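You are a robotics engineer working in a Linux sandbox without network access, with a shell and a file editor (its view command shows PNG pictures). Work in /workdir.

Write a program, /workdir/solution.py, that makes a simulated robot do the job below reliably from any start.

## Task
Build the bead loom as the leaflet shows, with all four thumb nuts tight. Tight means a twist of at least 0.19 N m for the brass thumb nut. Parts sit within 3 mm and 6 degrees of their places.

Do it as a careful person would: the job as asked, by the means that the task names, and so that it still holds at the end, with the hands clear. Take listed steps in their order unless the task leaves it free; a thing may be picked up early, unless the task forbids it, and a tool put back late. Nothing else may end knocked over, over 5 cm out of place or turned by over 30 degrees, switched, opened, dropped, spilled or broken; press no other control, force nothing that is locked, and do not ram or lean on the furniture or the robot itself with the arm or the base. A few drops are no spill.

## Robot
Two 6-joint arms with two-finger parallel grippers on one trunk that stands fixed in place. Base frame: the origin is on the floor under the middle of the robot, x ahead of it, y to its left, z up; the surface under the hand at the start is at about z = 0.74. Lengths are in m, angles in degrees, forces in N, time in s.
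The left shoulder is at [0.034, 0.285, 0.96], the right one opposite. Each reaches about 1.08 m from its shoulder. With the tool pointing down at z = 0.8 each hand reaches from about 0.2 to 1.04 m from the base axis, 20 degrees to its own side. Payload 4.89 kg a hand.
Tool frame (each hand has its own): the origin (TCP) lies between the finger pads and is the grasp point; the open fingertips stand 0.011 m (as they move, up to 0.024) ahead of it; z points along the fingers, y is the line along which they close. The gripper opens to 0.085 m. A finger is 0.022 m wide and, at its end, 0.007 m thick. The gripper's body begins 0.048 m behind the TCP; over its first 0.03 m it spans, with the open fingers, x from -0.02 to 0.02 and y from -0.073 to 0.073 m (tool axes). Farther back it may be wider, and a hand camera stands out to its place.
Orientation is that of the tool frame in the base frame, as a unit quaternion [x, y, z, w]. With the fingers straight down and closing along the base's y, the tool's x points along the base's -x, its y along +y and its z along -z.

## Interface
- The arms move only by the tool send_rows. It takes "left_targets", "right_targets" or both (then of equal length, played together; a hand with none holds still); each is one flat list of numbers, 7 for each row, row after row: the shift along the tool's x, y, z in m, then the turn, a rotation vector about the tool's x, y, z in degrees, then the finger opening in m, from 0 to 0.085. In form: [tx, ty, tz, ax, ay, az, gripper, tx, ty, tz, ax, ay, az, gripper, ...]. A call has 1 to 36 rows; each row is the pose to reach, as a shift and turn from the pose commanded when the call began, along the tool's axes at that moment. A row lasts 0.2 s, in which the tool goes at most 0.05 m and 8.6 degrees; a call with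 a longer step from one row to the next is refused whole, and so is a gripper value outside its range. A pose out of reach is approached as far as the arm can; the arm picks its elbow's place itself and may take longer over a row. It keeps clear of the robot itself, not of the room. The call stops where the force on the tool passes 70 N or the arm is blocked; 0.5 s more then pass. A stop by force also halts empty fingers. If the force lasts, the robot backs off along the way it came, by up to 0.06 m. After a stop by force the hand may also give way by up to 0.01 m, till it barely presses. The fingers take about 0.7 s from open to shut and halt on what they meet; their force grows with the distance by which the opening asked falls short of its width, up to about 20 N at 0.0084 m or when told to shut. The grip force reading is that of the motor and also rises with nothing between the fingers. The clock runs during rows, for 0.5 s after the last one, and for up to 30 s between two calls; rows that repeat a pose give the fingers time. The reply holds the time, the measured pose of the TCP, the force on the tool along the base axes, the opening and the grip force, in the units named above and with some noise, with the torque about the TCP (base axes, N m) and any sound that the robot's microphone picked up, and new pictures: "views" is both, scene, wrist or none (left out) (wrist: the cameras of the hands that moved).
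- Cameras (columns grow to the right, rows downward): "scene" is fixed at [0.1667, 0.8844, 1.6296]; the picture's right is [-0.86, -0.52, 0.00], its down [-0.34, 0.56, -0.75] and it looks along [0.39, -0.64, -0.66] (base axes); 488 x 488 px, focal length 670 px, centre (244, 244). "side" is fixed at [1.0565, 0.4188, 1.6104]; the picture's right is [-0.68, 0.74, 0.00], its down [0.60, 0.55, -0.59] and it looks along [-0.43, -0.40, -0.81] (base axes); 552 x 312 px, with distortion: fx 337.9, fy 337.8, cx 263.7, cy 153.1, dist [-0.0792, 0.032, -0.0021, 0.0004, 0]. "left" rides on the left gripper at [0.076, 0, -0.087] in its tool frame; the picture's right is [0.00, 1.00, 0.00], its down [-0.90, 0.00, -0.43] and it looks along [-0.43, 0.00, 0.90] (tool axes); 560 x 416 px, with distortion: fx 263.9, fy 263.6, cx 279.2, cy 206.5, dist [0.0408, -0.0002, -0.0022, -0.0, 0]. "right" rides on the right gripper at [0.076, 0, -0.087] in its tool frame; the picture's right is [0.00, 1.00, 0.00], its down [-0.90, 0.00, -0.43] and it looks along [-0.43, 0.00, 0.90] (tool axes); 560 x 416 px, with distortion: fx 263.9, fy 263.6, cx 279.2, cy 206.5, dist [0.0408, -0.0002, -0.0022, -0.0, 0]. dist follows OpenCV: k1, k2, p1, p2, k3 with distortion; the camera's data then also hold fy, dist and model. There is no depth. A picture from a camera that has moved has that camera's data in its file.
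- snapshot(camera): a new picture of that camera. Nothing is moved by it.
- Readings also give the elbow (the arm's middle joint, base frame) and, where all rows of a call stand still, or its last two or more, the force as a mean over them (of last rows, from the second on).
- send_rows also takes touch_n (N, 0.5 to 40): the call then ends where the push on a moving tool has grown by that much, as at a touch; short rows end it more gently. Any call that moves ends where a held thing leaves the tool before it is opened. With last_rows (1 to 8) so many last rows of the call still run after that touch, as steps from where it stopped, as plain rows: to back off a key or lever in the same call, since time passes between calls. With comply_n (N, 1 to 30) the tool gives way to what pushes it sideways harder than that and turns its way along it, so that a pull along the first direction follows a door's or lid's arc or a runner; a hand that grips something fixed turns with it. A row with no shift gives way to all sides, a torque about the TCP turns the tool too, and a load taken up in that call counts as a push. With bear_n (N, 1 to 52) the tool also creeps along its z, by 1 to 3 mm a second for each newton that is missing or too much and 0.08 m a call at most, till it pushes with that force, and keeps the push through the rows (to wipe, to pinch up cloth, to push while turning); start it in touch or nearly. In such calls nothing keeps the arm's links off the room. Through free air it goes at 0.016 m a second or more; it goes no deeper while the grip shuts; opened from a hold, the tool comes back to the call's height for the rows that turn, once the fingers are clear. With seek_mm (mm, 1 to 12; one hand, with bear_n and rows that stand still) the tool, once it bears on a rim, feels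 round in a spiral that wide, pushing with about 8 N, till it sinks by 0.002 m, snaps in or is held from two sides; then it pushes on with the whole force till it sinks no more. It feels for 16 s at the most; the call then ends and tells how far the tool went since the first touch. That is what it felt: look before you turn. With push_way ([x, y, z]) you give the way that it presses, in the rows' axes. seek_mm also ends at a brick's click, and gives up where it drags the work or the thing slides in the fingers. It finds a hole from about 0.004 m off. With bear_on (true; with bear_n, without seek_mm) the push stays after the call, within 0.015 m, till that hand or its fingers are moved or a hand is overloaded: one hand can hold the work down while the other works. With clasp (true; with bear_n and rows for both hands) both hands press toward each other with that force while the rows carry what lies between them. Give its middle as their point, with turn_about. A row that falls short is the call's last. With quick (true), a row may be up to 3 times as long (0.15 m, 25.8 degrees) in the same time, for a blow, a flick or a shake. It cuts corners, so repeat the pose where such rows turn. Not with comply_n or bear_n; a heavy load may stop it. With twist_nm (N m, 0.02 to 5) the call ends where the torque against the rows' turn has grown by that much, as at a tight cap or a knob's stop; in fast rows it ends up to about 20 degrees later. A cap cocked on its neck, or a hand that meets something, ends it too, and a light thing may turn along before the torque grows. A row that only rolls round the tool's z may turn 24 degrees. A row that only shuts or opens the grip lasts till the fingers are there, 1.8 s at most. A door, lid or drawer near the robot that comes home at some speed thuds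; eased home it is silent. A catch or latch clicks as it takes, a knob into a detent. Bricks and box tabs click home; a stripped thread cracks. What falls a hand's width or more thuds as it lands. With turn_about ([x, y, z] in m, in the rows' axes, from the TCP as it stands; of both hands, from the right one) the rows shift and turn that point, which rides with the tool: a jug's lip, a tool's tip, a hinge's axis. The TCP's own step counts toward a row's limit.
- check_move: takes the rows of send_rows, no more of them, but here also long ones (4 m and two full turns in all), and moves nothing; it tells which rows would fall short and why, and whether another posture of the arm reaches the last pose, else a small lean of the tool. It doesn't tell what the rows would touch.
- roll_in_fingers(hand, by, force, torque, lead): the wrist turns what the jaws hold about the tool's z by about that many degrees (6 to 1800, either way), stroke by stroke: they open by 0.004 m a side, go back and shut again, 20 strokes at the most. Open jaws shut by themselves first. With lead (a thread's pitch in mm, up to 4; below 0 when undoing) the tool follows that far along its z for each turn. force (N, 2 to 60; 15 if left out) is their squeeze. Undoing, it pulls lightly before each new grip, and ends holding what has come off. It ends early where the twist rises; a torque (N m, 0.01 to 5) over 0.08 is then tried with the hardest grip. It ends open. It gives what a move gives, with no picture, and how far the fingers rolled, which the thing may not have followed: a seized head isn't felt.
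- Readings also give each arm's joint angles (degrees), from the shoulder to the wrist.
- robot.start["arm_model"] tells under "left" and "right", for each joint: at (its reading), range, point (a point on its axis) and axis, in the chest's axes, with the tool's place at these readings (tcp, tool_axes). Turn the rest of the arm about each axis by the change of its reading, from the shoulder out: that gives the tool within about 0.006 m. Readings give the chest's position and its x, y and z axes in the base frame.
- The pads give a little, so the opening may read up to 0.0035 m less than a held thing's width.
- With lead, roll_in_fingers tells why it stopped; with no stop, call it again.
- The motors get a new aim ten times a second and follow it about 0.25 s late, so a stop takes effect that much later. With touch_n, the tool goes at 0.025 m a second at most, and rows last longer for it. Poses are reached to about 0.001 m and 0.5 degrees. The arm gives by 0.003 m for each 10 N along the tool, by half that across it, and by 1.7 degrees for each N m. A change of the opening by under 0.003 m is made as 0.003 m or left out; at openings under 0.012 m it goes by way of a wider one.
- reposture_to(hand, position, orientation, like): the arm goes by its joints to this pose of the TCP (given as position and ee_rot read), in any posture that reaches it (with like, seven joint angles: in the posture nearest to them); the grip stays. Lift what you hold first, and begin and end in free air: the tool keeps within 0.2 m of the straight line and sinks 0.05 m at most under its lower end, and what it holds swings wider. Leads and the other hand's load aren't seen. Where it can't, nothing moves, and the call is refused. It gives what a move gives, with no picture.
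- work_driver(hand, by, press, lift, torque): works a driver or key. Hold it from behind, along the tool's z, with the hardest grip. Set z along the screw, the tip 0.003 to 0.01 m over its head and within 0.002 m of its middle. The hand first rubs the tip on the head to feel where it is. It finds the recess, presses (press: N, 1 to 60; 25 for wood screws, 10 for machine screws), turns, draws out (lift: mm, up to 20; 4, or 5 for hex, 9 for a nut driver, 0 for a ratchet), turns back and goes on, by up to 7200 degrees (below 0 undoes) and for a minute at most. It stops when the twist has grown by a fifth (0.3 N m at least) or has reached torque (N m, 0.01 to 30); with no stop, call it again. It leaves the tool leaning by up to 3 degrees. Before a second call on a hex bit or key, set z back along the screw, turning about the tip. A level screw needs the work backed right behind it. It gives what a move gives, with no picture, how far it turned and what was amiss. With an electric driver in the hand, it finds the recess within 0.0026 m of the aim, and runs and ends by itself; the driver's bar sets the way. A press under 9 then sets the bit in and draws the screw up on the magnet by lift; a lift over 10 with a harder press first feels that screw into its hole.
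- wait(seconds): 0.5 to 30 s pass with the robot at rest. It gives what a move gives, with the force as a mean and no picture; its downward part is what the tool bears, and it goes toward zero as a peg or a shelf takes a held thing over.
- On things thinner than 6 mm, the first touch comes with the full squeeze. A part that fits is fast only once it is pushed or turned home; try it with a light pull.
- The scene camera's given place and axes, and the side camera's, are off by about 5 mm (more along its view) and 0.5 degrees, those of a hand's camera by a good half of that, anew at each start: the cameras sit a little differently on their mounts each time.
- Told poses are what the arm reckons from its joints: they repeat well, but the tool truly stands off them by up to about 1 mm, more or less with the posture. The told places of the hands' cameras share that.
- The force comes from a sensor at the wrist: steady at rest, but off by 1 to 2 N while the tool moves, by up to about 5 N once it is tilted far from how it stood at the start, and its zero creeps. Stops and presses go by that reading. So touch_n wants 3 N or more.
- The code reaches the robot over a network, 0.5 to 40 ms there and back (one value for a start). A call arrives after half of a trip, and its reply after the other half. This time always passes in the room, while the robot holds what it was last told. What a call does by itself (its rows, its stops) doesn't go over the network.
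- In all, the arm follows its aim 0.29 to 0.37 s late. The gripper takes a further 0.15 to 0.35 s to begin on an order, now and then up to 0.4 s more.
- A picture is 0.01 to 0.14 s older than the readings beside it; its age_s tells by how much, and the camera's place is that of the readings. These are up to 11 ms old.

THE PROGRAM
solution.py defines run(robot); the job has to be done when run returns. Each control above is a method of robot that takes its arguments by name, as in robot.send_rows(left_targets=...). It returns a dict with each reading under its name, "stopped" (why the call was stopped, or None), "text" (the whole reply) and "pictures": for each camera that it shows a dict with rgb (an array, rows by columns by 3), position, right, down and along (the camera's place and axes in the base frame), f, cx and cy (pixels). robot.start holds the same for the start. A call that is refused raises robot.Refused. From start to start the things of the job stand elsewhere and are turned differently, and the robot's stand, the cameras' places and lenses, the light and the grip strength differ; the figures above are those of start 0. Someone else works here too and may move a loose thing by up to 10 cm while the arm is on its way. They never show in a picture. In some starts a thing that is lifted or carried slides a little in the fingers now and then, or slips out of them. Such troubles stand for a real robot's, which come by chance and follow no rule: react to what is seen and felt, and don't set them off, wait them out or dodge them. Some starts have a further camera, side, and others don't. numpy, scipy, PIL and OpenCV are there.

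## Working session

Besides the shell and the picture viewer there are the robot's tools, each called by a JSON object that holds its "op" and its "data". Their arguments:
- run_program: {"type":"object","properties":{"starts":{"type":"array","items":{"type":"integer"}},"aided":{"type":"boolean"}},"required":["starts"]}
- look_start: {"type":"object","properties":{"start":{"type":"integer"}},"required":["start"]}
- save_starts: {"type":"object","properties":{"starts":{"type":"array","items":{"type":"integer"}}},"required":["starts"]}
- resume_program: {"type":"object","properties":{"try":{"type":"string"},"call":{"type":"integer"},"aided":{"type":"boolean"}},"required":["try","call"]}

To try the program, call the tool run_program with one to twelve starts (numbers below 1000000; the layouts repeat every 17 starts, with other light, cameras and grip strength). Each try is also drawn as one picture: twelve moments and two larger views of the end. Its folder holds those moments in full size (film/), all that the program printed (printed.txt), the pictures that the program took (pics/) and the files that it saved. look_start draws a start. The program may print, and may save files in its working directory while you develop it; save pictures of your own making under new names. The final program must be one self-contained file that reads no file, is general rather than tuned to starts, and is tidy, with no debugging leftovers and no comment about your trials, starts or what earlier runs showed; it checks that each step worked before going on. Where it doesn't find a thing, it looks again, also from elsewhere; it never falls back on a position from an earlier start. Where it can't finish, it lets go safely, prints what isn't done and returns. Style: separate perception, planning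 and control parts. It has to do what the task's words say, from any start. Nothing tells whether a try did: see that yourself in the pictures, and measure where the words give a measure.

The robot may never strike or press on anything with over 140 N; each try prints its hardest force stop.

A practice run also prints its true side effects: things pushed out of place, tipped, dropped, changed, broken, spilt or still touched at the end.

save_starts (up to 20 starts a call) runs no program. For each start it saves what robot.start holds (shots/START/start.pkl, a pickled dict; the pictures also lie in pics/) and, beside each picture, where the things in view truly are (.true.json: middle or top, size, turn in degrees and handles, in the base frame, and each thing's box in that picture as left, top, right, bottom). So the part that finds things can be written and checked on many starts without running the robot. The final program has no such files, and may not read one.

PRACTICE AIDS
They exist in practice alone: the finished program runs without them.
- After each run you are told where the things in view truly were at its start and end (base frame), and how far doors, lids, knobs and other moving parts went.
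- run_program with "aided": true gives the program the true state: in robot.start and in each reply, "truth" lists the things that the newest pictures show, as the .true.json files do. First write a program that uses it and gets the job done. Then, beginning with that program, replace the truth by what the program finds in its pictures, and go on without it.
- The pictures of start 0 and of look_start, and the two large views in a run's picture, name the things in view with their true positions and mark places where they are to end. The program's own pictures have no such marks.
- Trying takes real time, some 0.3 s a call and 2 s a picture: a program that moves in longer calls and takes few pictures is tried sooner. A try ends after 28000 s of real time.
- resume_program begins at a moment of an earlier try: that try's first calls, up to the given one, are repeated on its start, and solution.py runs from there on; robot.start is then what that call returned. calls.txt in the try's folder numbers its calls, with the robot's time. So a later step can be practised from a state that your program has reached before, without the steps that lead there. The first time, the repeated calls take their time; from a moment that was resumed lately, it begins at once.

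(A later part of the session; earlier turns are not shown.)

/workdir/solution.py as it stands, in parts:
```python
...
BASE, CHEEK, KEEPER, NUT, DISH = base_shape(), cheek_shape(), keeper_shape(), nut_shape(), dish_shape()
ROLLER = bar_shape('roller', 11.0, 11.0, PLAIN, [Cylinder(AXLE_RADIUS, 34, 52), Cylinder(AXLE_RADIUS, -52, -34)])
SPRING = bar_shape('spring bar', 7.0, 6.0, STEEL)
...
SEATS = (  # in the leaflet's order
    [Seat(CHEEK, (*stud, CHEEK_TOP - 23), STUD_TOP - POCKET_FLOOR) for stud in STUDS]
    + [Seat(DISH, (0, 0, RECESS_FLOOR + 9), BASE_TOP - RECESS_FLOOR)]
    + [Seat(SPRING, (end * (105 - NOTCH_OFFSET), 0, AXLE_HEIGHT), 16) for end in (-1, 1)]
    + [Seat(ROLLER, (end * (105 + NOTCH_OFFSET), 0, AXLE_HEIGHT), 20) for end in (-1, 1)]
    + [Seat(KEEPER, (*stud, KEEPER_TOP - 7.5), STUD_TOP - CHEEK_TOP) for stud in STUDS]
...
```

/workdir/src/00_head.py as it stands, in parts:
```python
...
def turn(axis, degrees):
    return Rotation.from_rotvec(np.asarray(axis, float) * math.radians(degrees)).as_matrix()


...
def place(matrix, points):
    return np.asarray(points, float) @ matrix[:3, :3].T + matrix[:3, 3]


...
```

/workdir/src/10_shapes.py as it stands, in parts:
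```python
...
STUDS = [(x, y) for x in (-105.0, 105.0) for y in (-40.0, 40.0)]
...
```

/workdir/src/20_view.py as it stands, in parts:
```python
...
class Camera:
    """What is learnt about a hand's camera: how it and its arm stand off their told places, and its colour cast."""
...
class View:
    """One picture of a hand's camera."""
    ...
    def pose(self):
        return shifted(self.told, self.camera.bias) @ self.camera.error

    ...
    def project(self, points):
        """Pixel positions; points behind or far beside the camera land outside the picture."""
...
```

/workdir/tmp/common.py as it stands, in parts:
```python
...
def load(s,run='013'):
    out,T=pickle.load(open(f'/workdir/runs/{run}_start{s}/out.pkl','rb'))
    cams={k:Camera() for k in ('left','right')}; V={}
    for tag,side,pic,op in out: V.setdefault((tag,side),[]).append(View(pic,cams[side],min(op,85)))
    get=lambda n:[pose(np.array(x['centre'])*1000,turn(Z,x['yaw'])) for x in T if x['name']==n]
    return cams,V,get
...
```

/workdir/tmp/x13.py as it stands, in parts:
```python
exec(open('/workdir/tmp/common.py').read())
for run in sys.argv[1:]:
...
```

{"op": "run_program", "data": {"starts": [44,45,46,47,48,49,50,51,52,53], "aided": false}}

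```text
start 44: the program ran to its end; ended at 1748 s after 693 calls; force stops 0; side effects: none; picture: runs/030_start44/film.png
truly, at the start (base frame, m): loom base middle [0.556, 0.024, 0.783], turned -84.0 degrees; loom cheek middle [0.421, 0.282, 0.769], turned -92.0 degrees; axle keeper middle [0.425, 0.375, 0.753], turned -92.0 degrees; loom cheek middle [0.479, 0.279, 0.769], turned -92.0 degrees; axle keeper middle [0.483, 0.373, 0.753], turned -92.0 degrees; loom cheek middle [0.537, 0.277, 0.769], turned -92.0 degrees; axle keeper middle [0.541, 0.371, 0.753], turned -92.0 degrees; loom cheek middle [0.595, 0.275, 0.769], turned -92.0 degrees; axle keeper middle [0.599, 0.369, 0.753], turned -92.0 degrees; warp roller middle [0.608, -0.201, 0.762], turned -94.0 degrees; spring bar middle [0.605, -0.245, 0.762], turned -94.0 degrees; warp roller middle [0.601, -0.289, 0.762], turned -94.0 degrees; spring bar middle [0.592, -0.409, 0.747], turned 55.0 degrees; bead dish middle [0.483, -0.319, 0.755], turned -4.0 degrees; brass thumb nut middle [0.5, -0.185, 0.753], turned -114.0 degrees; brass thumb nut middle [0.462, -0.259, 0.753], turned -4.0 degrees
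truly, at the end (base frame, m): loom base middle [0.556, 0.024, 0.783], turned -84.0 degrees; loom cheek middle [0.505, 0.124, 0.782], turned -84.0 degrees; axle keeper middle [0.506, 0.124, 0.807], turned -84.0 degrees; loom cheek middle [0.585, 0.132, 0.782], turned -84.0 degrees; axle keeper middle [0.584, 0.132, 0.807], turned -84.0 degrees; loom cheek middle [0.527, -0.085, 0.782], turned -84.0 degrees; axle keeper middle [0.527, -0.085, 0.807], turned -84.0 degrees; loom cheek middle [0.606, -0.077, 0.782], turned -84.0 degrees; axle keeper middle [0.606, -0.077, 0.807], turned -84.0 degrees; warp roller middle [0.568, -0.1, 0.796], turned -84.0 degrees; spring bar middle [0.565, -0.062, 0.796], turned -84.0 degrees; warp roller middle [0.543, 0.147, 0.796], turned -84.0 degrees; spring bar middle [0.547, 0.109, 0.796], turned 96.0 degrees; bead dish middle [0.556, 0.023, 0.768], turned -84.0 degrees; brass thumb nut middle [0.606, -0.077, 0.822], turned -64.0 degrees; brass thumb nut middle [0.527, -0.085, 0.822], turned 117.0 degrees
The loom is built; its nuts bore 0.32, 0.33, 0.28, 0.27 N m.

start 45: the program ran to its end; ended at 1790 s after 702 calls; force stops 0; side effects: none; picture: runs/030_start45/film.png
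truly, at the start (base frame, m): loom base middle [0.668, -0.016, 0.783], turned -97.0 degrees; loom cheek middle [0.524, 0.244, 0.769], turned -92.0 degrees; axle keeper middle [0.527, 0.338, 0.753], turned -92.0 degrees; loom cheek middle [0.582, 0.243, 0.769], turned -92.0 degrees; axle keeper middle [0.585, 0.336, 0.753], turned -92.0 degrees; loom cheek middle [0.64, 0.241, 0.769], turned -92.0 degrees; axle keeper middle [0.643, 0.334, 0.753], turned -92.0 degrees; loom cheek middle [0.698, 0.239, 0.769], turned -92.0 degrees; axle keeper middle [0.701, 0.333, 0.753], turned -92.0 degrees; warp roller middle [0.71, -0.248, 0.762], turned -90.0 degrees; spring bar middle [0.71, -0.292, 0.762], turned -90.0 degrees; warp roller middle [0.758, -0.359, 0.76], turned 90.0 degrees; spring bar middle [0.698, -0.454, 0.75], turned -58.0 degrees; bead dish middle [0.594, -0.375, 0.755], turned 0.0 degrees; brass thumb nut middle [0.57, -0.255, 0.753], turned 90.0 degrees; brass thumb nut middle [0.57, -0.3, 0.753], turned 90.0 degrees
truly, at the end (base frame, m): loom base middle [0.666, -0.016, 0.783], turned -97.0 degrees; loom cheek middle [0.639, 0.093, 0.782], turned -97.0 degrees; axle keeper middle [0.639, 0.093, 0.807], turned -97.0 degrees; loom cheek middle [0.718, 0.083, 0.782], turned -97.0 degrees; axle keeper middle [0.719, 0.083, 0.807], turned -97.0 degrees; loom cheek middle [0.613, -0.116, 0.782], turned -97.0 degrees; axle keeper middle [0.614, -0.116, 0.807], turned -97.0 degrees; loom cheek middle [0.693, -0.126, 0.782], turned -97.0 degrees; axle keeper middle [0.692, -0.126, 0.807], turned -97.0 degrees; warp roller middle [0.651, -0.14, 0.796], turned -97.0 degrees; spring bar middle [0.656, -0.102, 0.796], turned -97.0 degrees; warp roller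 middle [0.681, 0.107, 0.796], turned 83.0 degrees; spring bar middle [0.677, 0.068, 0.796], turned -97.0 degrees; bead dish middle [0.666, -0.016, 0.768], turned 83.0 degrees; brass thumb nut middle [0.613, -0.116, 0.822], turned -173.0 degrees; brass thumb nut middle [0.639, 0.093, 0.822], turned -136.0 degrees
Trying again: the dish has slid too far in the fingers.
The loom is built; its nuts bore 0.30, 0.29, 0.31, 0.31 N m.

start 46: the program ran to its end; ended at 1812 s after 729 calls; force stops 0; side effects: none; picture: runs/030_start46/film.png
truly, at the start (base frame, m): loom base middle [0.777, 0.07, 0.783], turned -86.0 degrees; loom cheek middle [0.57, 0.35, 0.769], turned -97.0 degrees; axle keeper middle [0.581, 0.443, 0.753], turned -97.0 degrees; loom cheek middle [0.628, 0.343, 0.769], turned -97.0 degrees; axle keeper middle [0.639, 0.436, 0.753], turned -97.0 degrees; loom cheek middle [0.685, 0.336, 0.769], turned -97.0 degrees; axle keeper middle [0.697, 0.429, 0.753], turned -97.0 degrees; loom cheek middle [0.743, 0.329, 0.769], turned -97.0 degrees; axle keeper middle [0.754, 0.422, 0.753], turned -97.0 degrees; warp roller middle [0.765, -0.144, 0.762], turned -86.0 degrees; spring bar middle [0.828, -0.334, 0.747], turned 91.0 degrees; warp roller middle [0.771, -0.231, 0.762], turned -86.0 degrees; spring bar middle [0.78, -0.35, 0.753], turned -69.0 degrees; bead dish middle [0.658, -0.278, 0.755], turned 4.0 degrees; brass thumb nut middle [0.614, -0.134, 0.754], turned -36.0 degrees; brass thumb nut middle [0.754, -0.19, 0.753], turned -52.0 degrees
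truly, at the end (base frame, m): loom base middle [0.778, 0.07, 0.783], turned -86.0 degrees; loom cheek middle [0.732, 0.172, 0.782], turned -86.0 degrees; axle keeper middle [0.732, 0.172, 0.807], turned -86.0 degrees; loom cheek middle [0.811, 0.177, 0.782], turned -87.0 degrees; axle keeper middle [0.811, 0.178, 0.807], turned -86.0 degrees; loom cheek middle [0.825, -0.032, 0.782], turned -87.0 degrees; axle keeper middle [0.746, -0.037, 0.807], turned -86.0 degrees; loom cheek middle [0.745, -0.037, 0.782], turned -86.0 degrees; axle keeper middle [0.825, -0.032, 0.807], turned -86.0 degrees; warp roller middle [0.771, 0.194, 0.796], turned 94.0 degrees; spring bar middle [0.773, 0.156, 0.796], turned -86.0 degrees; warp roller middle [0.787, -0.054, 0.796], turned -86.0 degrees; spring bar middle [0.784, -0.016, 0.796], turned -87.0 degrees; bead dish middle [0.779, 0.07, 0.768], turned -87.0 degrees; brass thumb nut middle [0.732, 0.172, 0.822], turned 70.0 degrees; brass thumb nut middle [0.825, -0.032, 0.822], turned 85.0 degrees
Trying again: the roller slipped.
The loom is built; its nuts bore 0.26, 0.27, 0.28, 0.26 N m.

start 47: the program ran to its end; ended at 1872 s after 731 calls; force stops 0; side effects: none; picture: runs/030_start47/film.png
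truly, at the start (base frame, m): loom base middle [0.821, -0.056, 0.783], turned -93.0 degrees; loom cheek middle [0.67, 0.2, 0.769], turned -90.0 degrees; axle keeper middle [0.67, 0.294, 0.753], turned -90.0 degrees; loom cheek middle [0.728, 0.2, 0.769], turned -90.0 degrees; axle keeper middle [0.728, 0.294, 0.753], turned -90.0 degrees; loom cheek middle [0.786, 0.2, 0.769], turned -90.0 degrees; axle keeper middle [0.786, 0.294, 0.753], turned -90.0 degrees; loom cheek middle [0.844, 0.2, 0.769], turned -90.0 degrees; axle keeper middle [0.844, 0.294, 0.753], turned -90.0 degrees; warp roller middle [0.813, -0.279, 0.762], turned -96.0 degrees; spring bar middle [0.808, -0.323, 0.762], turned -96.0 degrees; warp roller middle [0.803, -0.367, 0.762], turned -96.0 degrees; spring bar middle [0.798, -0.411, 0.762], turned -96.0 degrees; bead dish middle [0.684, -0.393, 0.755], turned -6.0 degrees; brass thumb nut middle [0.673, -0.271, 0.753], turned 84.0 degrees; brass thumb nut middle [0.662, -0.452, 0.749], turned -56.0 degrees
truly, at the end (base frame, m): loom base middle [0.821, -0.055, 0.783], turned -93.0 degrees; loom cheek middle [0.856, -0.162, 0.782], turned -93.0 degrees; axle keeper middle [0.856, -0.161, 0.807], turned -93.0 degrees; loom cheek middle [0.787, 0.052, 0.782], turned -93.0 degrees; axle keeper middle [0.777, -0.158, 0.807], turned -93.0 degrees; loom cheek middle [0.776, -0.158, 0.782], turned -93.0 degrees; axle keeper middle [0.787, 0.052, 0.807], turned -93.0 degrees; loom cheek middle [0.866, 0.048, 0.782], turned -93.0 degrees; axle keeper middle [0.867, 0.048, 0.807], turned -93.0 degrees; warp roller middle [0.816, -0.179, 0.796], turned -93.0 degrees; spring bar middle [0.818, -0.141, 0.796], turned -93.0 degrees; warp roller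 middle [0.827, 0.069, 0.796], turned -93.0 degrees; spring bar middle [0.825, 0.031, 0.796], turned -93.0 degrees; bead dish middle [0.821, -0.055, 0.768], turned 87.0 degrees; brass thumb nut middle [0.856, -0.162, 0.822], turned -123.0 degrees; brass thumb nut middle [0.787, 0.052, 0.822], turned 153.0 degrees
Trying again: the nut has moved.
The loom is built; its nuts bore 0.29, 0.26, 0.27, 0.32 N m.

start 48: the program ran to its end; ended at 1852 s after 743 calls; force stops 0; side effects: none; picture: runs/030_start48/film.png
truly, at the start (base frame, m): loom base middle [0.57, -0.079, 0.783], turned -94.0 degrees; loom cheek middle [0.442, 0.177, 0.769], turned -95.0 degrees; axle keeper middle [0.45, 0.271, 0.753], turned -95.0 degrees; loom cheek middle [0.5, 0.172, 0.769], turned -95.0 degrees; axle keeper middle [0.508, 0.265, 0.753], turned -95.0 degrees; loom cheek middle [0.558, 0.167, 0.769], turned -95.0 degrees; axle keeper middle [0.566, 0.26, 0.753], turned -95.0 degrees; loom cheek middle [0.615, 0.161, 0.769], turned -95.0 degrees; axle keeper middle [0.624, 0.255, 0.753], turned -95.0 degrees; warp roller middle [0.61, -0.298, 0.762], turned -90.0 degrees; spring bar middle [0.61, -0.342, 0.762], turned -90.0 degrees; warp roller middle [0.61, -0.386, 0.762], turned -90.0 degrees; spring bar middle [0.587, -0.487, 0.756], turned 12.0 degrees; bead dish middle [0.494, -0.425, 0.755], turned 0.0 degrees; brass thumb nut middle [0.463, -0.278, 0.754], turned 24.0 degrees; brass thumb nut middle [0.465, -0.489, 0.747], turned 73.0 degrees
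truly, at the end (base frame, m): loom base middle [0.57, -0.079, 0.783], turned -94.0 degrees; loom cheek middle [0.537, 0.028, 0.782], turned -94.0 degrees; axle keeper middle [0.538, 0.028, 0.807], turned -94.0 degrees; loom cheek middle [0.617, 0.023, 0.782], turned -94.0 degrees; axle keeper middle [0.617, 0.023, 0.807], turned -94.0 degrees; loom cheek middle [0.523, -0.181, 0.782], turned -94.0 degrees; axle keeper middle [0.523, -0.181, 0.807], turned -94.0 degrees; loom cheek middle [0.602, -0.187, 0.782], turned -94.0 degrees; axle keeper middle [0.602, -0.187, 0.807], turned -94.0 degrees; warp roller middle [0.562, -0.203, 0.796], turned -94.0 degrees; spring bar middle [0.564, -0.165, 0.796], turned -94.0 degrees; warp roller middle [0.579, 0.044, 0.796], turned -94.0 degrees; spring bar middle [0.576, 0.006, 0.796], turned 86.0 degrees; bead dish middle [0.57, -0.079, 0.768], turned 85.0 degrees; brass thumb nut middle [0.522, -0.181, 0.822], turned 64.0 degrees; brass thumb nut middle [0.617, 0.023, 0.822], turned -75.0 degrees
Trying again: the keeper has moved.
Trying again: the nut slipped.
Trying again: the nut slipped.
The loom is built; its nuts bore 0.30, 0.27, 0.29, 0.27 N m.

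start 49: the program ran to its end; ended at 1745 s after 692 calls; force stops 0; side effects: none; picture: runs/030_start49/film.png
truly, at the start (base frame, m): loom base middle [0.661, -0.086, 0.783], turned -86.0 degrees; loom cheek middle [0.527, 0.175, 0.769], turned -95.0 degrees; axle keeper middle [0.536, 0.269, 0.753], turned -95.0 degrees; loom cheek middle [0.585, 0.17, 0.769], turned -95.0 degrees; axle keeper middle [0.593, 0.264, 0.753], turned -95.0 degrees; loom cheek middle [0.643, 0.165, 0.769], turned -95.0 degrees; axle keeper middle [0.651, 0.259, 0.753], turned -95.0 degrees; loom cheek middle [0.701, 0.16, 0.769], turned -95.0 degrees; axle keeper middle [0.709, 0.254, 0.753], turned -95.0 degrees; warp roller middle [0.71, -0.298, 0.762], turned -90.0 degrees; spring bar middle [0.71, -0.342, 0.762], turned -90.0 degrees; warp roller middle [0.71, -0.386, 0.762], turned -90.0 degrees; spring bar middle [0.71, -0.43, 0.762], turned -90.0 degrees; bead dish middle [0.594, -0.425, 0.755], turned 0.0 degrees; brass thumb nut middle [0.57, -0.305, 0.753], turned 90.0 degrees; brass thumb nut middle [0.57, -0.35, 0.753], turned 90.0 degrees
truly, at the end (base frame, m): loom base middle [0.662, -0.087, 0.783], turned -87.0 degrees; loom cheek middle [0.616, 0.016, 0.782], turned -86.0 degrees; axle keeper middle [0.616, 0.016, 0.807], turned -87.0 degrees; loom cheek middle [0.696, 0.02, 0.782], turned -87.0 degrees; axle keeper middle [0.696, 0.02, 0.807], turned -87.0 degrees; loom cheek middle [0.628, -0.194, 0.782], turned -87.0 degrees; axle keeper middle [0.628, -0.194, 0.807], turned -87.0 degrees; loom cheek middle [0.708, -0.19, 0.782], turned -87.0 degrees; axle keeper middle [0.709, -0.19, 0.807], turned -87.0 degrees; warp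 roller middle [0.669, -0.21, 0.796], turned -87.0 degrees; spring bar middle [0.667, -0.173, 0.796], turned -87.0 degrees; warp roller middle [0.655, 0.037, 0.796], turned -87.0 degrees; spring bar middle [0.657, -0.001, 0.796], turned -87.0 degrees; bead dish middle [0.662, -0.087, 0.768], turned -86.0 degrees; brass thumb nut middle [0.708, -0.19, 0.822], turned -124.0 degrees; brass thumb nut middle [0.628, -0.194, 0.822], turned -150.0 degrees
Trying again: the keeper has moved.
The loom is built; its nuts bore 0.27, 0.34, 0.29, 0.31 N m.

start 50: the program ran to its end; ended at 1676 s after 678 calls; force stops 0; side effects: none; picture: runs/030_start50/film.png
truly, at the start (base frame, m): loom base middle [0.557, -0.056, 0.783], turned -69.0 degrees; loom cheek middle [0.491, 0.185, 0.769], turned -86.0 degrees; axle keeper middle [0.486, 0.279, 0.753], turned -86.0 degrees; loom cheek middle [0.549, 0.189, 0.769], turned -86.0 degrees; axle keeper middle [0.544, 0.283, 0.753], turned -86.0 degrees; loom cheek middle [0.607, 0.192, 0.769], turned -86.0 degrees; axle keeper middle [0.601, 0.286, 0.753], turned -86.0 degrees; loom cheek middle [0.665, 0.196, 0.769], turned -86.0 degrees; axle keeper middle [0.659, 0.29, 0.753], turned -86.0 degrees; warp roller middle [0.61, -0.298, 0.762], turned -90.0 degrees; spring bar middle [0.61, -0.342, 0.762], turned -90.0 degrees; warp roller middle [0.61, -0.386, 0.762], turned -90.0 degrees; spring bar middle [0.61, -0.43, 0.762], turned -90.0 degrees; bead dish middle [0.494, -0.425, 0.755], turned 0.0 degrees; brass thumb nut middle [0.452, -0.342, 0.753], turned 18.0 degrees; brass thumb nut middle [0.643, -0.487, 0.748], turned -103.0 degrees
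truly, at the end (base frame, m): loom base middle [0.557, -0.056, 0.783], turned -69.0 degrees; loom cheek middle [0.556, 0.056, 0.782], turned -69.0 degrees; axle keeper middle [0.556, 0.057, 0.807], turned -69.0 degrees; loom cheek middle [0.557, -0.169, 0.782], turned -69.0 degrees; axle keeper middle [0.558, -0.168, 0.807], turned -69.0 degrees; loom cheek middle [0.632, -0.14, 0.782], turned -69.0 degrees; axle keeper middle [0.632, -0.14, 0.807], turned -69.0 degrees; loom cheek middle [0.482, 0.028, 0.782], turned -69.0 degrees; axle keeper middle [0.482, 0.028, 0.807], turned -69.0 degrees; warp roller middle [0.601, -0.172, 0.796], turned -69.0 degrees; spring bar middle [0.587, -0.137, 0.796], turned -69.0 degrees; warp roller middle [0.512, 0.06, 0.796], turned -69.0 degrees; spring bar middle [0.526, 0.024, 0.796], turned -69.0 degrees; bead dish middle [0.557, -0.057, 0.768], turned -69.0 degrees; brass thumb nut middle [0.557, 0.056, 0.822], turned 145.0 degrees; brass thumb nut middle [0.482, 0.028, 0.822], turned 116.0 degrees
The loom is built; its nuts bore 0.27, 0.30, 0.31, 0.31 N m.

start 51: the program ran to its end; ended at 1650 s after 659 calls; force stops 0; side effects: none; picture: runs/030_start51/film.png
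truly, at the start (base frame, m): loom base middle [0.734, -0.026, 0.783], turned -95.0 degrees; loom cheek middle [0.616, 0.213, 0.769], turned -77.0 degrees; axle keeper middle [0.595, 0.305, 0.753], turned -77.0 degrees; loom cheek middle [0.672, 0.226, 0.769], turned -77.0 degrees; axle keeper middle [0.651, 0.318, 0.753], turned -77.0 degrees; loom cheek middle [0.729, 0.239, 0.769], turned -77.0 degrees; axle keeper middle [0.708, 0.331, 0.753], turned -77.0 degrees; loom cheek middle [0.785, 0.252, 0.769], turned -77.0 degrees; axle keeper middle [0.764, 0.344, 0.753], turned -77.0 degrees; warp roller middle [0.756, -0.24, 0.762], turned -88.0 degrees; spring bar middle [0.591, -0.448, 0.747], turned -125.0 degrees; warp roller middle [0.758, -0.328, 0.762], turned -88.0 degrees; spring bar middle [0.713, -0.464, 0.747], turned 68.0 degrees; bead dish middle [0.642, -0.349, 0.755], turned 180.0 degrees; brass thumb nut middle [0.616, -0.251, 0.753], turned 92.0 degrees; brass thumb nut middle [0.617, -0.296, 0.753], turned 92.0 degrees
truly, at the end (base frame, m): loom base middle [0.733, -0.024, 0.783], turned -95.0 degrees; loom cheek middle [0.764, -0.132, 0.782], turned -96.0 degrees; axle keeper middle [0.685, -0.126, 0.807], turned -95.0 degrees; loom cheek middle [0.684, -0.126, 0.782], turned -95.0 degrees; axle keeper middle [0.703, 0.083, 0.807], turned -95.0 degrees; loom cheek middle [0.782, 0.076, 0.782], turned -95.0 degrees; axle keeper middle [0.782, 0.076, 0.807], turned -95.0 degrees; loom cheek middle [0.703, 0.083, 0.782], turned -95.0 degrees; axle keeper middle [0.764, -0.133, 0.807], turned -95.0 degrees; warp roller middle [0.722, -0.148, 0.796], turned -95.0 degrees; spring bar middle [0.741, 0.06, 0.796], turned -95.0 degrees; warp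 roller middle [0.743, 0.098, 0.796], turned -95.0 degrees; spring bar middle [0.727, -0.11, 0.796], turned 85.0 degrees; bead dish middle [0.733, -0.024, 0.768], turned -95.0 degrees; brass thumb nut middle [0.684, -0.126, 0.822], turned -105.0 degrees; brass thumb nut middle [0.703, 0.084, 0.822], turned -165.0 degrees
The loom is built; its nuts bore 0.31, 0.27, 0.29, 0.34 N m.

start 52: the program ran to its end; ended at 1755 s after 689 calls; force stops 0; side effects: none; picture: runs/030_start52/film.png
truly, at the start (base frame, m): loom base middle [0.55, -0.068, 0.783], turned -98.0 degrees; loom cheek middle [0.467, 0.169, 0.769], turned -88.0 degrees; axle keeper middle [0.464, 0.263, 0.753], turned -88.0 degrees; loom cheek middle [0.525, 0.17, 0.769], turned -88.0 degrees; axle keeper middle [0.522, 0.264, 0.753], turned -88.0 degrees; loom cheek middle [0.583, 0.172, 0.769], turned -88.0 degrees; axle keeper middle [0.58, 0.266, 0.753], turned -88.0 degrees; loom cheek middle [0.641, 0.174, 0.769], turned -88.0 degrees; axle keeper middle [0.638, 0.268, 0.753], turned -88.0 degrees; warp roller middle [0.648, -0.279, 0.758], turned 95.0 degrees; spring bar middle [0.606, -0.335, 0.757], turned -100.0 degrees; warp roller middle [0.61, -0.386, 0.762], turned -90.0 degrees; spring bar middle [0.66, -0.472, 0.759], turned 178.0 degrees; bead dish middle [0.494, -0.425, 0.755], turned 0.0 degrees; brass thumb nut middle [0.511, -0.494, 0.747], turned -150.0 degrees; brass thumb nut middle [0.611, -0.446, 0.753], turned 117.0 degrees
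truly, at the end (base frame, m): loom base middle [0.549, -0.068, 0.783], turned -98.0 degrees; loom cheek middle [0.494, -0.166, 0.782], turned -98.0 degrees; axle keeper middle [0.495, -0.167, 0.807], turned -98.0 degrees; loom cheek middle [0.525, 0.041, 0.782], turned -99.0 degrees; axle keeper middle [0.525, 0.041, 0.807], turned -98.0 degrees; loom cheek middle [0.574, -0.178, 0.782], turned -99.0 degrees; axle keeper middle [0.573, -0.178, 0.807], turned -99.0 degrees; loom cheek middle [0.604, 0.029, 0.782], turned -99.0 degrees; axle keeper middle [0.605, 0.03, 0.807], turned -98.0 degrees; warp roller middle [0.568, 0.054, 0.796], turned 81.0 degrees; spring bar middle [0.561, 0.016, 0.796], turned -99.0 degrees; warp roller middle [0.532, -0.191, 0.796], turned -98.0 degrees; spring bar middle [0.537, -0.154, 0.796], turned 81.0 degrees; bead dish middle [0.549, -0.069, 0.768], turned 82.0 degrees; brass thumb nut middle [0.525, 0.041, 0.822], turned -99.0 degrees; brass thumb nut middle [0.494, -0.166, 0.822], turned -169.0 degrees
Trying again: the keeper is not home.
The loom is built; its nuts bore 0.26, 0.27, 0.30, 0.29 N m.

start 53: the program ran to its end; ended at 1756 s after 701 calls; force stops 0; side effects: none; picture: runs/030_start53/film.png
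truly, at the start (base frame, m): loom base middle [0.728, -0.069, 0.783], turned -92.0 degrees; loom cheek middle [0.667, 0.21, 0.769], turned -92.0 degrees; axle keeper middle [0.67, 0.304, 0.753], turned -92.0 degrees; loom cheek middle [0.725, 0.208, 0.769], turned -92.0 degrees; axle keeper middle [0.727, 0.302, 0.753], turned -92.0 degrees; loom cheek middle [0.783, 0.206, 0.769], turned -92.0 degrees; axle keeper middle [0.785, 0.3, 0.753], turned -92.0 degrees; loom cheek middle [0.841, 0.205, 0.769], turned -92.0 degrees; axle keeper middle [0.843, 0.299, 0.753], turned -92.0 degrees; warp roller middle [0.79, -0.291, 0.758], turned 90.0 degrees; spring bar middle [0.76, -0.346, 0.762], turned -101.0 degrees; warp roller middle [0.641, -0.537, 0.751], turned -106.0 degrees; spring bar middle [0.739, -0.487, 0.757], turned -7.0 degrees; bead dish middle [0.644, -0.395, 0.755], turned -20.0 degrees; brass thumb nut middle [0.63, -0.283, 0.753], turned 79.0 degrees; brass thumb nut middle [0.744, -0.395, 0.753], turned 145.0 degrees
truly, at the end (base frame, m): loom base middle [0.728, -0.068, 0.783], turned -92.0 degrees; loom cheek middle [0.764, -0.174, 0.782], turned -92.0 degrees; axle keeper middle [0.685, -0.172, 0.807], turned -92.0 degrees; loom cheek middle [0.684, -0.171, 0.782], turned -92.0 degrees; axle keeper middle [0.692, 0.039, 0.807], turned -92.0 degrees; loom cheek middle [0.772, 0.035, 0.782], turned -93.0 degrees; axle keeper middle [0.772, 0.036, 0.807], turned -92.0 degrees; loom cheek middle [0.692, 0.039, 0.782], turned -92.0 degrees; axle keeper middle [0.764, -0.174, 0.807], turned -92.0 degrees; warp roller middle [0.724, -0.192, 0.796], turned 88.0 degrees; spring bar middle [0.726, -0.154, 0.796], turned -92.0 degrees; warp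 roller middle [0.733, 0.055, 0.796], turned -92.0 degrees; spring bar middle [0.732, 0.018, 0.796], turned -92.0 degrees; bead dish middle [0.728, -0.068, 0.768], turned 88.0 degrees; brass thumb nut middle [0.684, -0.171, 0.822], turned -162.0 degrees; brass thumb nut middle [0.692, 0.039, 0.822], turned -87.0 degrees
The loom is built; its nuts bore 0.27, 0.28, 0.27, 0.28 N m.
```

```bash
cd /workdir; ls runs/030_start44 runs/030_start44/film; cat runs/030_start44/printed.txt; cmp solution.py runs/030_start44/solution.py && echo same; python3 -c "
from PIL import Image; import glob
for f in sorted(glob.glob('runs/030_start44/film/*'))[-4:]+['runs/030_start44/film.png']: print(f, Image.open(f).size if f.endswith(('png','jpg')) else '')"; tail -5 runs/030_start44/calls.txt | cut -c1-200
```

```text
runs/030_start44:
calls.txt
film
film.png
pics
printed.txt
solution.py

runs/030_start44/film:
00_0s.png
01_39s.png
02_128s.png
03_186s.png
04_265s.png
05_420s.png
06_580s.png
07_894s.png
08_1045s.png
09_1223s.png
10_1505s.png
11_1748s.png
The loom is built; its nuts bore 0.32, 0.33, 0.28, 0.27 N m.
same
runs/030_start44/film/08_1045s.png (640, 400)
runs/030_start44/film/09_1223s.png (640, 400)
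runs/030_start44/film/10_1505s.png (640, 400)
runs/030_start44/film/11_1748s.png (640, 400)
runs/030_start44/film.png (1280, 1000)
689 1734.4 s send_rows
690 1738.1 s send_rows
691 1741.8 s send_rows
692 1743.9 s send_rows
693 1747.5 s send_rows
```

View /workdir/runs/030_start48/film.png

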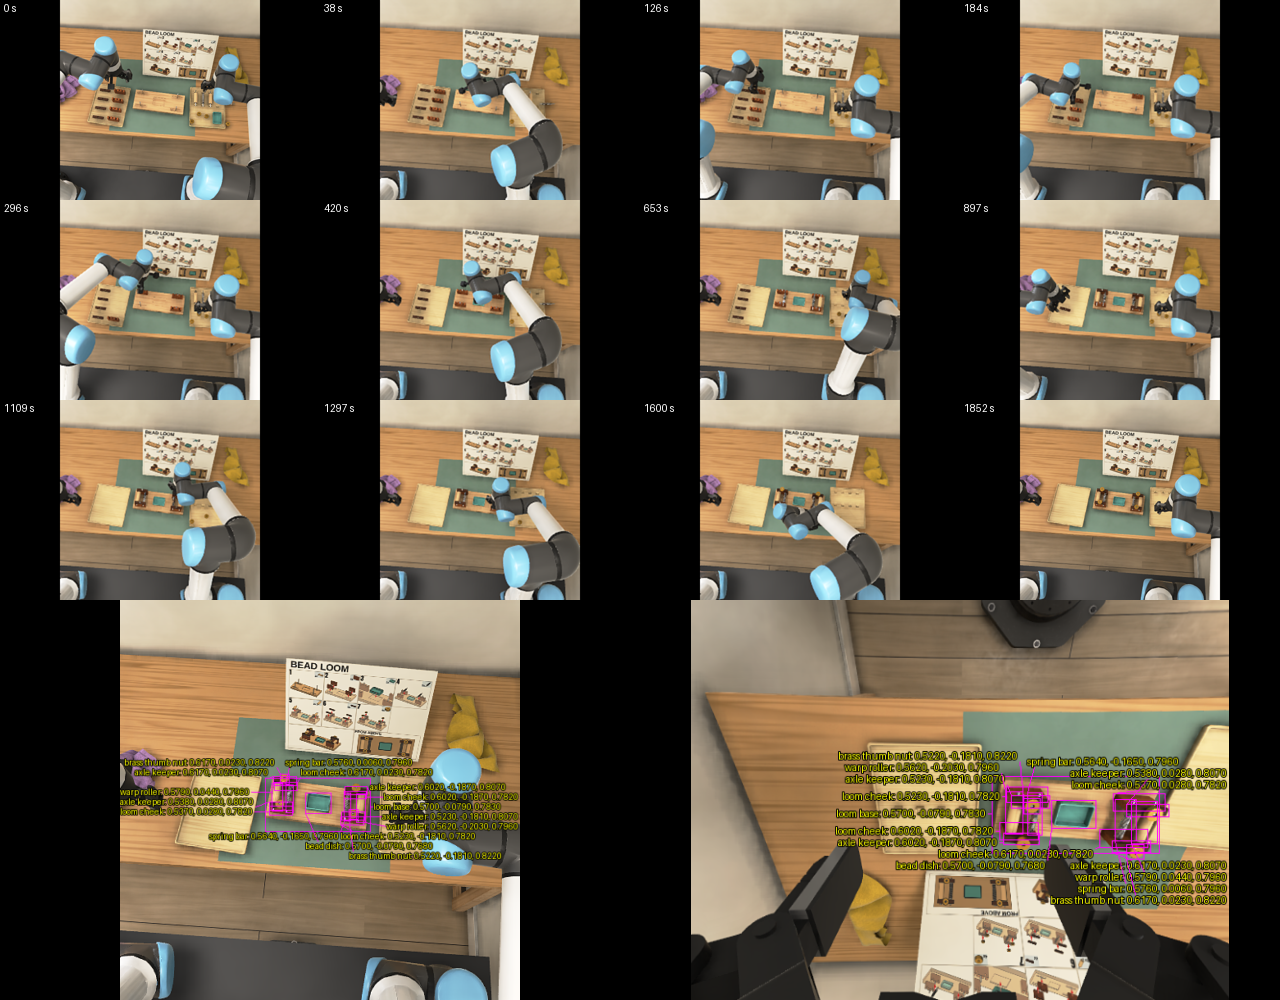

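```bash
cd /workdir; cat > tmp/x14.py <<'E'
exec(open('/workdir/tmp/common.py').read())
import os
BASEPOSE={44:(556,24,-84),45:(666,-16,-97),46:(778,70,-86),47:(821,-55,-93),48:(570,-79,-94),49:(662,-87,-87),50:(557,-56,-69),51:(733,-24,-95),52:(549,-68,-98),53:(728,-68,-92)}
tiles=[]
for s,(x,y,yaw) in BASEPOSE.items():
    d=f'runs/030_start{s}/pics'; fs=sorted((f for f in os.listdir(d) if f.endswith(('left.json','right.json'))),key=lambda f:int(f.split('_')[0]))[-3:]
    base=pose((x,y,740),turn(Z,yaw)); best=None
    for f in fs:
        p=json.load(open(f'{d}/{f}')); p['rgb']=cv2.imread(f'{d}/{f[:-4]}png')[:,:,::-1].copy(); v=View(p,Camera(),36.0)
        uv=v.project(place(base,[(*st,84) for st in STUDS])); m=min(uv[:,0].min(),uv[:,1].min(),560-uv[:,0].max(),416-uv[:,1].max())
        if best is None or m>best[0]: best=(m,p['rgb'][:,:,::-1].copy(),uv)
    im=best[1]; cv2.putText(im,str(s),(8,30),0,1,(0,0,255),2); tiles.append(im); print(s,round(best[0]))
for k,part in enumerate((tiles[:6],tiles[6:])):
    n=3 if k==0 else 2
    cv2.imwrite(f'tmp/end{k}.png',np.vstack([np.hstack(part[i:i+n]) for i in range(0,len(part),n)]))
E
python3 tmp/x14.py
```

```text
44 110
45 98
46 86
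47 63
48 106
49 84
50 83
51 107
52 103
53 108
```

View /workdir/tmp/end0.png

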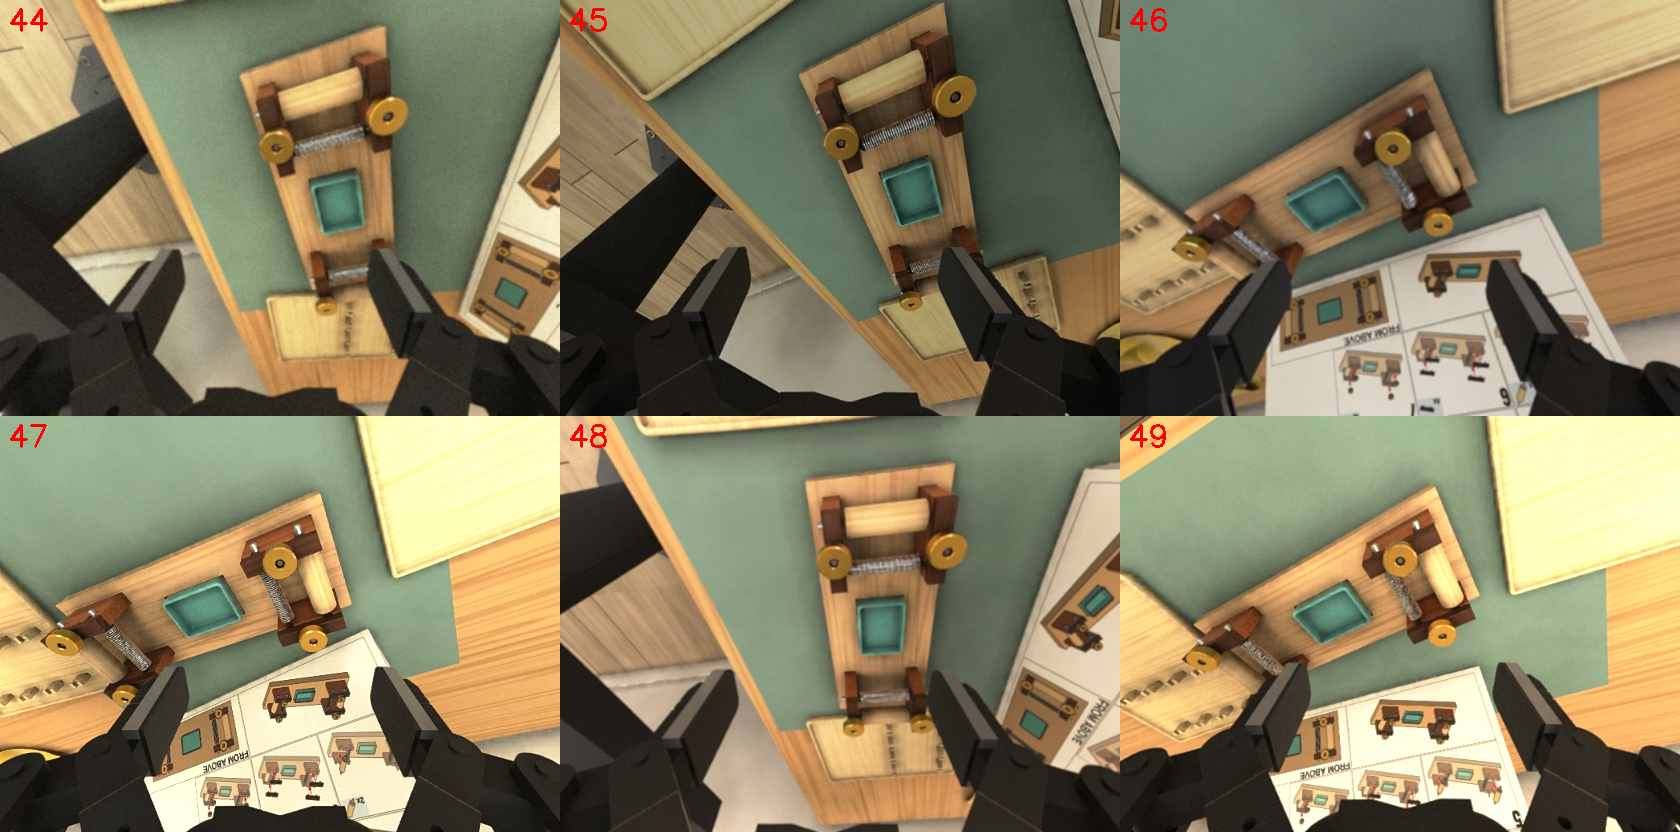

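View /workdir/tmp/end1.png

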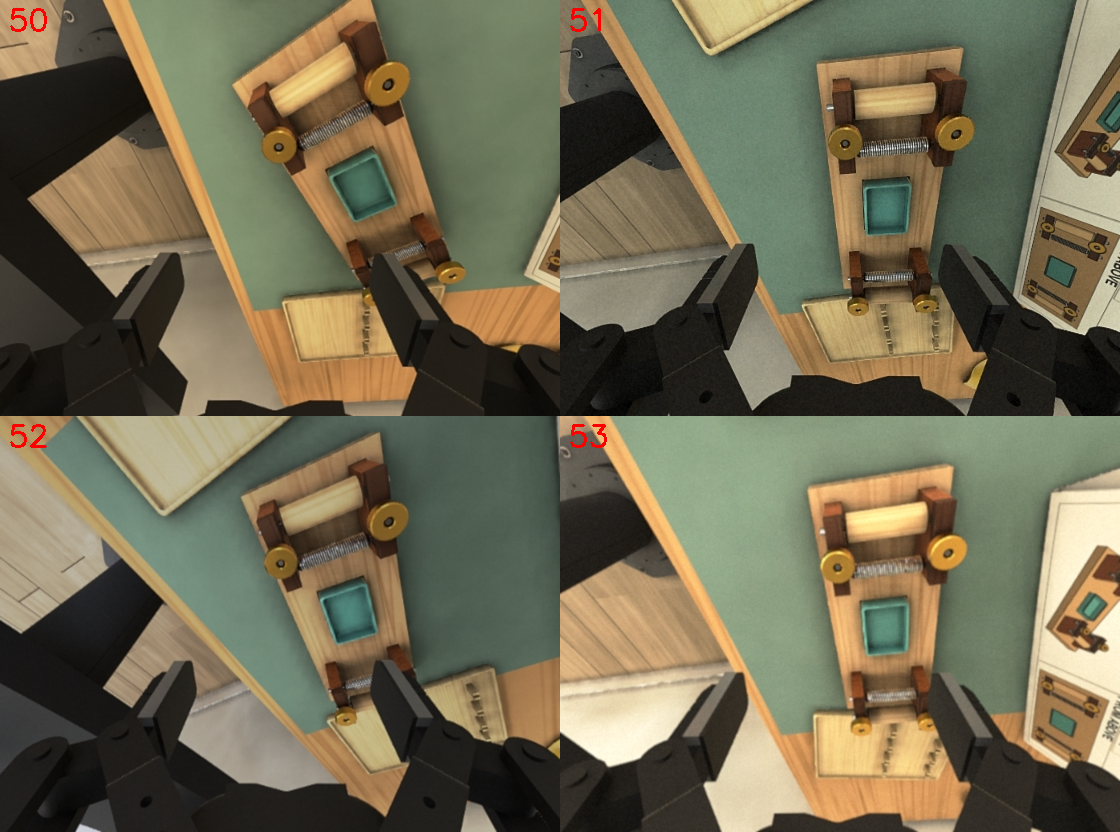

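```bash
cd /workdir; cat > tmp/x15.py <<'E'
exec(open('/workdir/tmp/common.py').read())
import os
# base x y yaw | cheeks | keepers | rollers | springs | dish | nuts   (true end positions, mm)
END={
44:((556,24,-84),[(505,124),(585,132),(527,-85),(606,-77)],[(506,124),(584,132),(527,-85),(606,-77)],[(568,-100),(543,147)],[(565,-62),(547,109)],[(556,23)],[(606,-77),(527,-85)]),
45:((666,-16,-97),[(639,93),(718,83),(613,-116),(693,-126)],[(639,93),(719,83),(614,-116),(692,-126)],[(651,-140),(681,107)],[(656,-102),(677,68)],[(666,-16)],[(613,-116),(639,93)]),
46:((778,70,-86),[(732,172),(811,177),(825,-32),(745,-37)],[(732,172),(811,178),(746,-37),(825,-32)],[(771,194),(787,-54)],[(773,156),(784,-16)],[(779,70)],[(732,172),(825,-32)]),
47:((821,-55,-93),[(856,-162),(787,52),(776,-158),(866,48)],[(856,-161),(777,-158),(787,52),(867,48)],[(816,-179),(827,69)],[(818,-141),(825,31)],[(821,-55)],[(856,-162),(787,52)]),
48:((570,-79,-94),[(537,28),(617,23),(523,-181),(602,-187)],[(538,28),(617,23),(523,-181),(602,-187)],[(562,-203),(579,44)],[(564,-165),(576,6)],[(570,-79)],[(522,-181),(617,23)]),
49:((662,-87,-87),[(616,16),(696,20),(628,-194),(708,-190)],[(616,16),(696,20),(628,-194),(709,-190)],[(669,-210),(655,37)],[(667,-173),(657,-1)],[(662,-87)],[(708,-190),(628,-194)]),
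50:((557,-56,-69),[(556,56),(557,-169),(632,-140),(482,28)],[(556,57),(558,-168),(632,-140),(482,28)],[(601,-172),(512,60)],[(587,-137),(526,24)],[(557,-57)],[(557,56),(482,28)]),
51:((733,-24,-95),[(764,-132),(684,-126),(782,76),(703,83)],[(685,-126),(703,83),(782,76),(764,-133)],[(722,-148),(743,98)],[(741,60),(727,-110)],[(733,-24)],[(684,-126),(703,84)]),
52:((549,-68,-98),[(494,-166),(525,41),(574,-178),(604,29)],[(495,-167),(525,41),(573,-178),(605,30)],[(568,54),(532,-191)],[(561,16),(537,-154)],[(549,-69)],[(525,41),(494,-166)]),
53:((728,-68,-92),[(764,-174),(684,-171),(772,35),(692,39)],[(685,-172),(692,39),(772,36),(764,-174)],[(724,-192),(733,55)],[(726,-154),(732,18)],[(728,-68)],[(684,-171),(692,39)])}
rows=[]
for s,((x,y,yaw),*groups) in END.items():
    base=pose((x,y,740),turn(Z,yaw))
    errs=[max(min(np.linalg.norm((base@q.pose)[:2,3]-p) for q in SEATS if q.shape is sh) for p in g) for sh,g in zip((CHEEK,KEEPER,ROLLER,SPRING,DISH,NUT),groups)]
    d=f'runs/030_start{s}/pics'; fs=sorted((f for f in os.listdir(d) if f.endswith(('left.json','right.json'))),key=lambda f:int(f.split('_')[0]))[-3:]
    V=[]
    for f in fs:
        p=json.load(open(f'{d}/{f}')); p['rgb']=cv2.imread(f'{d}/{f[:-4]}png')[:,:,::-1].copy(); V.append(View(p,Camera(),85.0))
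    row=[]
    for st in STUDS:
        c=place(base,[(*st,86)]); crops=[]
        for v in V:
            uv=v.project(c)[0]; r=np.linalg.norm(v.project(c+(0,0,0)+[[26,0,0]])[0]-uv); r=max(r,np.linalg.norm(v.project(c+[[0,26,0]])[0]-uv))
            if not (5<uv[0]<555 and 5<uv[1]<411): continue
            im=cv2.resize(cv2.getRectSubPix(v.rgb[:,:,::-1].copy(),(int(2*r),int(2*r)),tuple(map(float,uv))),(130,130),interpolation=cv2.INTER_CUBIC)
            crops.append(((im[35:95,35:95].max(2)>70).mean()+r/400,im))
        row.append(max(crops,key=lambda k:k[0])[1])
    row=np.hstack(row); cv2.putText(row,str(s),(3,20),0,.7,(0,0,255),2); rows.append(row); print(s,np.round(errs,1))
cv2.imwrite('tmp/nuts.png',np.hstack([np.vstack(rows[:5]),np.zeros((650,12,3),np.uint8),np.vstack(rows[5:])]))
E
python3 tmp/x15.py; for s in 44 45 46 47 48 49 50 51 52 53; do grep -c . runs/030_start$s/printed.txt; done | tr '\n' ' '; grep -n "slipped" src/50_arm.py; sed -n 1,22p solution.py
```

```text
44 [1.1 1.1 1.2 0.5 1.  1.1]
45 [0.9 1.3 0.9 1.5 0.  0.8]
46 [1.2 1.2 1.7 1.  1.  1.2]
47 [0.6 1.5 1.5 1.5 0.  0.6]
48 [0.7 0.8 0.8 0.8 0.  0.8]
49 [0.6 1.6 1.  0.5 0.  0.6]
50 [0.8 1.  0.6 1.1 1.  0.5]
51 [1.3 1.3 1.7 1.7 0.  0.9]
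52 [1.6 1.8 1.9 1.2 1.  1.1]
53 [0.7 0.8 1.1 1.  0.  0.7]
1 2 2 2 4 2 1 1 2 1 32:    def slipped(self):
82:            if self.slipped:
83:                raise Setback(f'the {self.load.shape.name} slipped', self.tool[:3, 3])
"""Builds the bead loom: cheeks, dish, spring bars, rollers, keepers and four tight thumb nuts.

Lengths are in millimetres and angles in degrees, except at the robot's own interface.
A pose is a 4 x 4 matrix that takes points from a thing's own frame to the base frame.
"""
import collections
import functools
import itertools
import math

import cv2
import numpy as np
from scipy import ndimage
from scipy.spatial import cKDTree
from scipy.spatial.transform import Rotation

X, Y, Z = np.eye(3)


# ============================================================================ geometry

def pose(position=(0, 0, 0), rotation=None):
```

View /workdir/tmp/nuts.png

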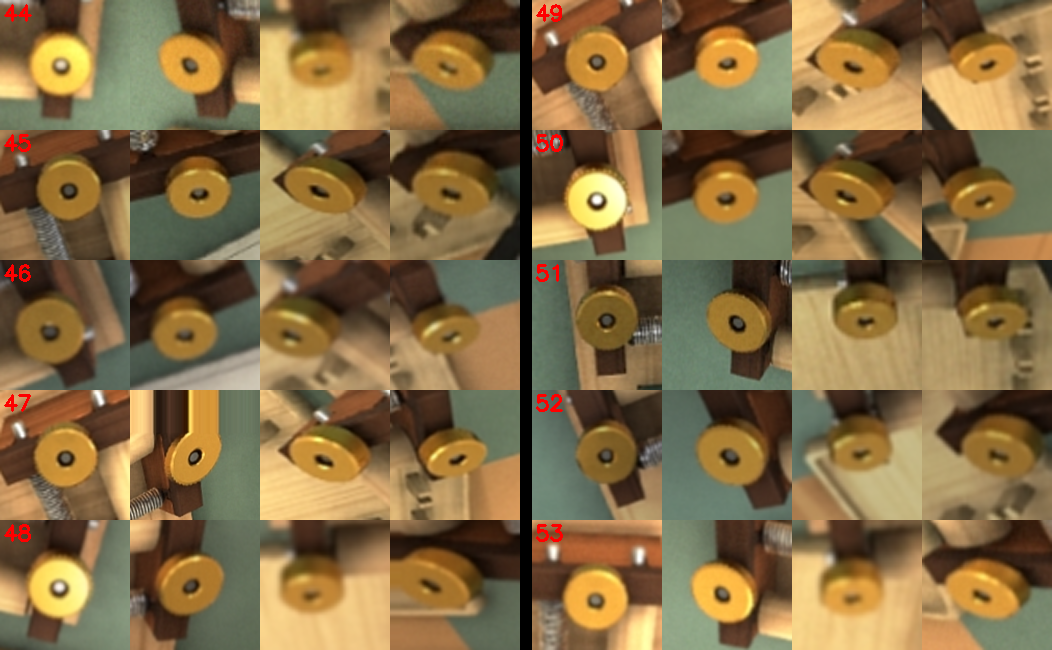

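```bash
cd /workdir; grep -n "robot.start" solution.py; sed -n 166,174p runs/029_start17/calls.txt; python3 - <<'E'
import ast,re
s=open('/workdir/solution.py').read(); t=ast.parse(s)
names={n.name for n in ast.walk(t) if isinstance(n,(ast.FunctionDef,ast.ClassDef))}|{n.id for a in t.body if isinstance(a,ast.Assign) for x in a.targets for n in ast.walk(x) if isinstance(n,ast.Name)}
print('unused:',[n for n in names if len(re.findall(r'\b'+n+r'\b',s))<2])
E
grep -n "#" solution.py | grep -v "====\|----" | cut -c1-170
```

```text
1665:        self.take_in(robot.start)
166 532.5 s send_rows
167 534.3 s send_rows
168 538.4 s send_rows
169 542.0 s send_rows
170 545.6 s send_rows
171 553.7 s send_rows
172 557.3 s send_rows
173 561.0 s send_rows
174 578.0 s send_rows
unused: ['run']
155:# An edge sample is a row: point, tangent, the normals of the two faces that meet there, and its kind.
156:# A hollow is darker inside than outside; bare steel is bluer than what lies behind it.
389:SEATS = (  # in the leaflet's order
398:# The hand, in its tool frame.
571:        bleached = ramp(self.smooth[..., :2].min(2), 238, 248) - white  # overexposed wood
1280:# For each kind: the axes along which the fingers may close on it, with a cost, and how far they reach down its sides.
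1411:# One arm takes a part and leaves it at a target pose: in a seat, or else on the mat.
1415:# The fingertips of one hand go from one pose to another, and so roll or push a bar along.
1740:TOUCH, HEAVIEST_PART = 5.0, 2.5  # in N
1741:SQUEEZE = 14.0  # closing by this much gives the full force, and keeps empty fingertips from swinging far forward
1742:NEAR, FAR = (205, 120), (330, 210)  # how far from a spot the camera stands, and how far round it parts are sought
1743:VIEW_YAWS = ((-100, 0, 100), (-70, 25, 120), (-120, -25, 70))  # after each setback it looks from other sides
1746:SNUG, TIGHT_ENOUGH, TIGHT = 0.12, 0.215, 0.26  # twists in N m
2136:            except (Setback, self.robot.Refused, ValueError) as trouble:  # ValueError: views that bear no fit
```

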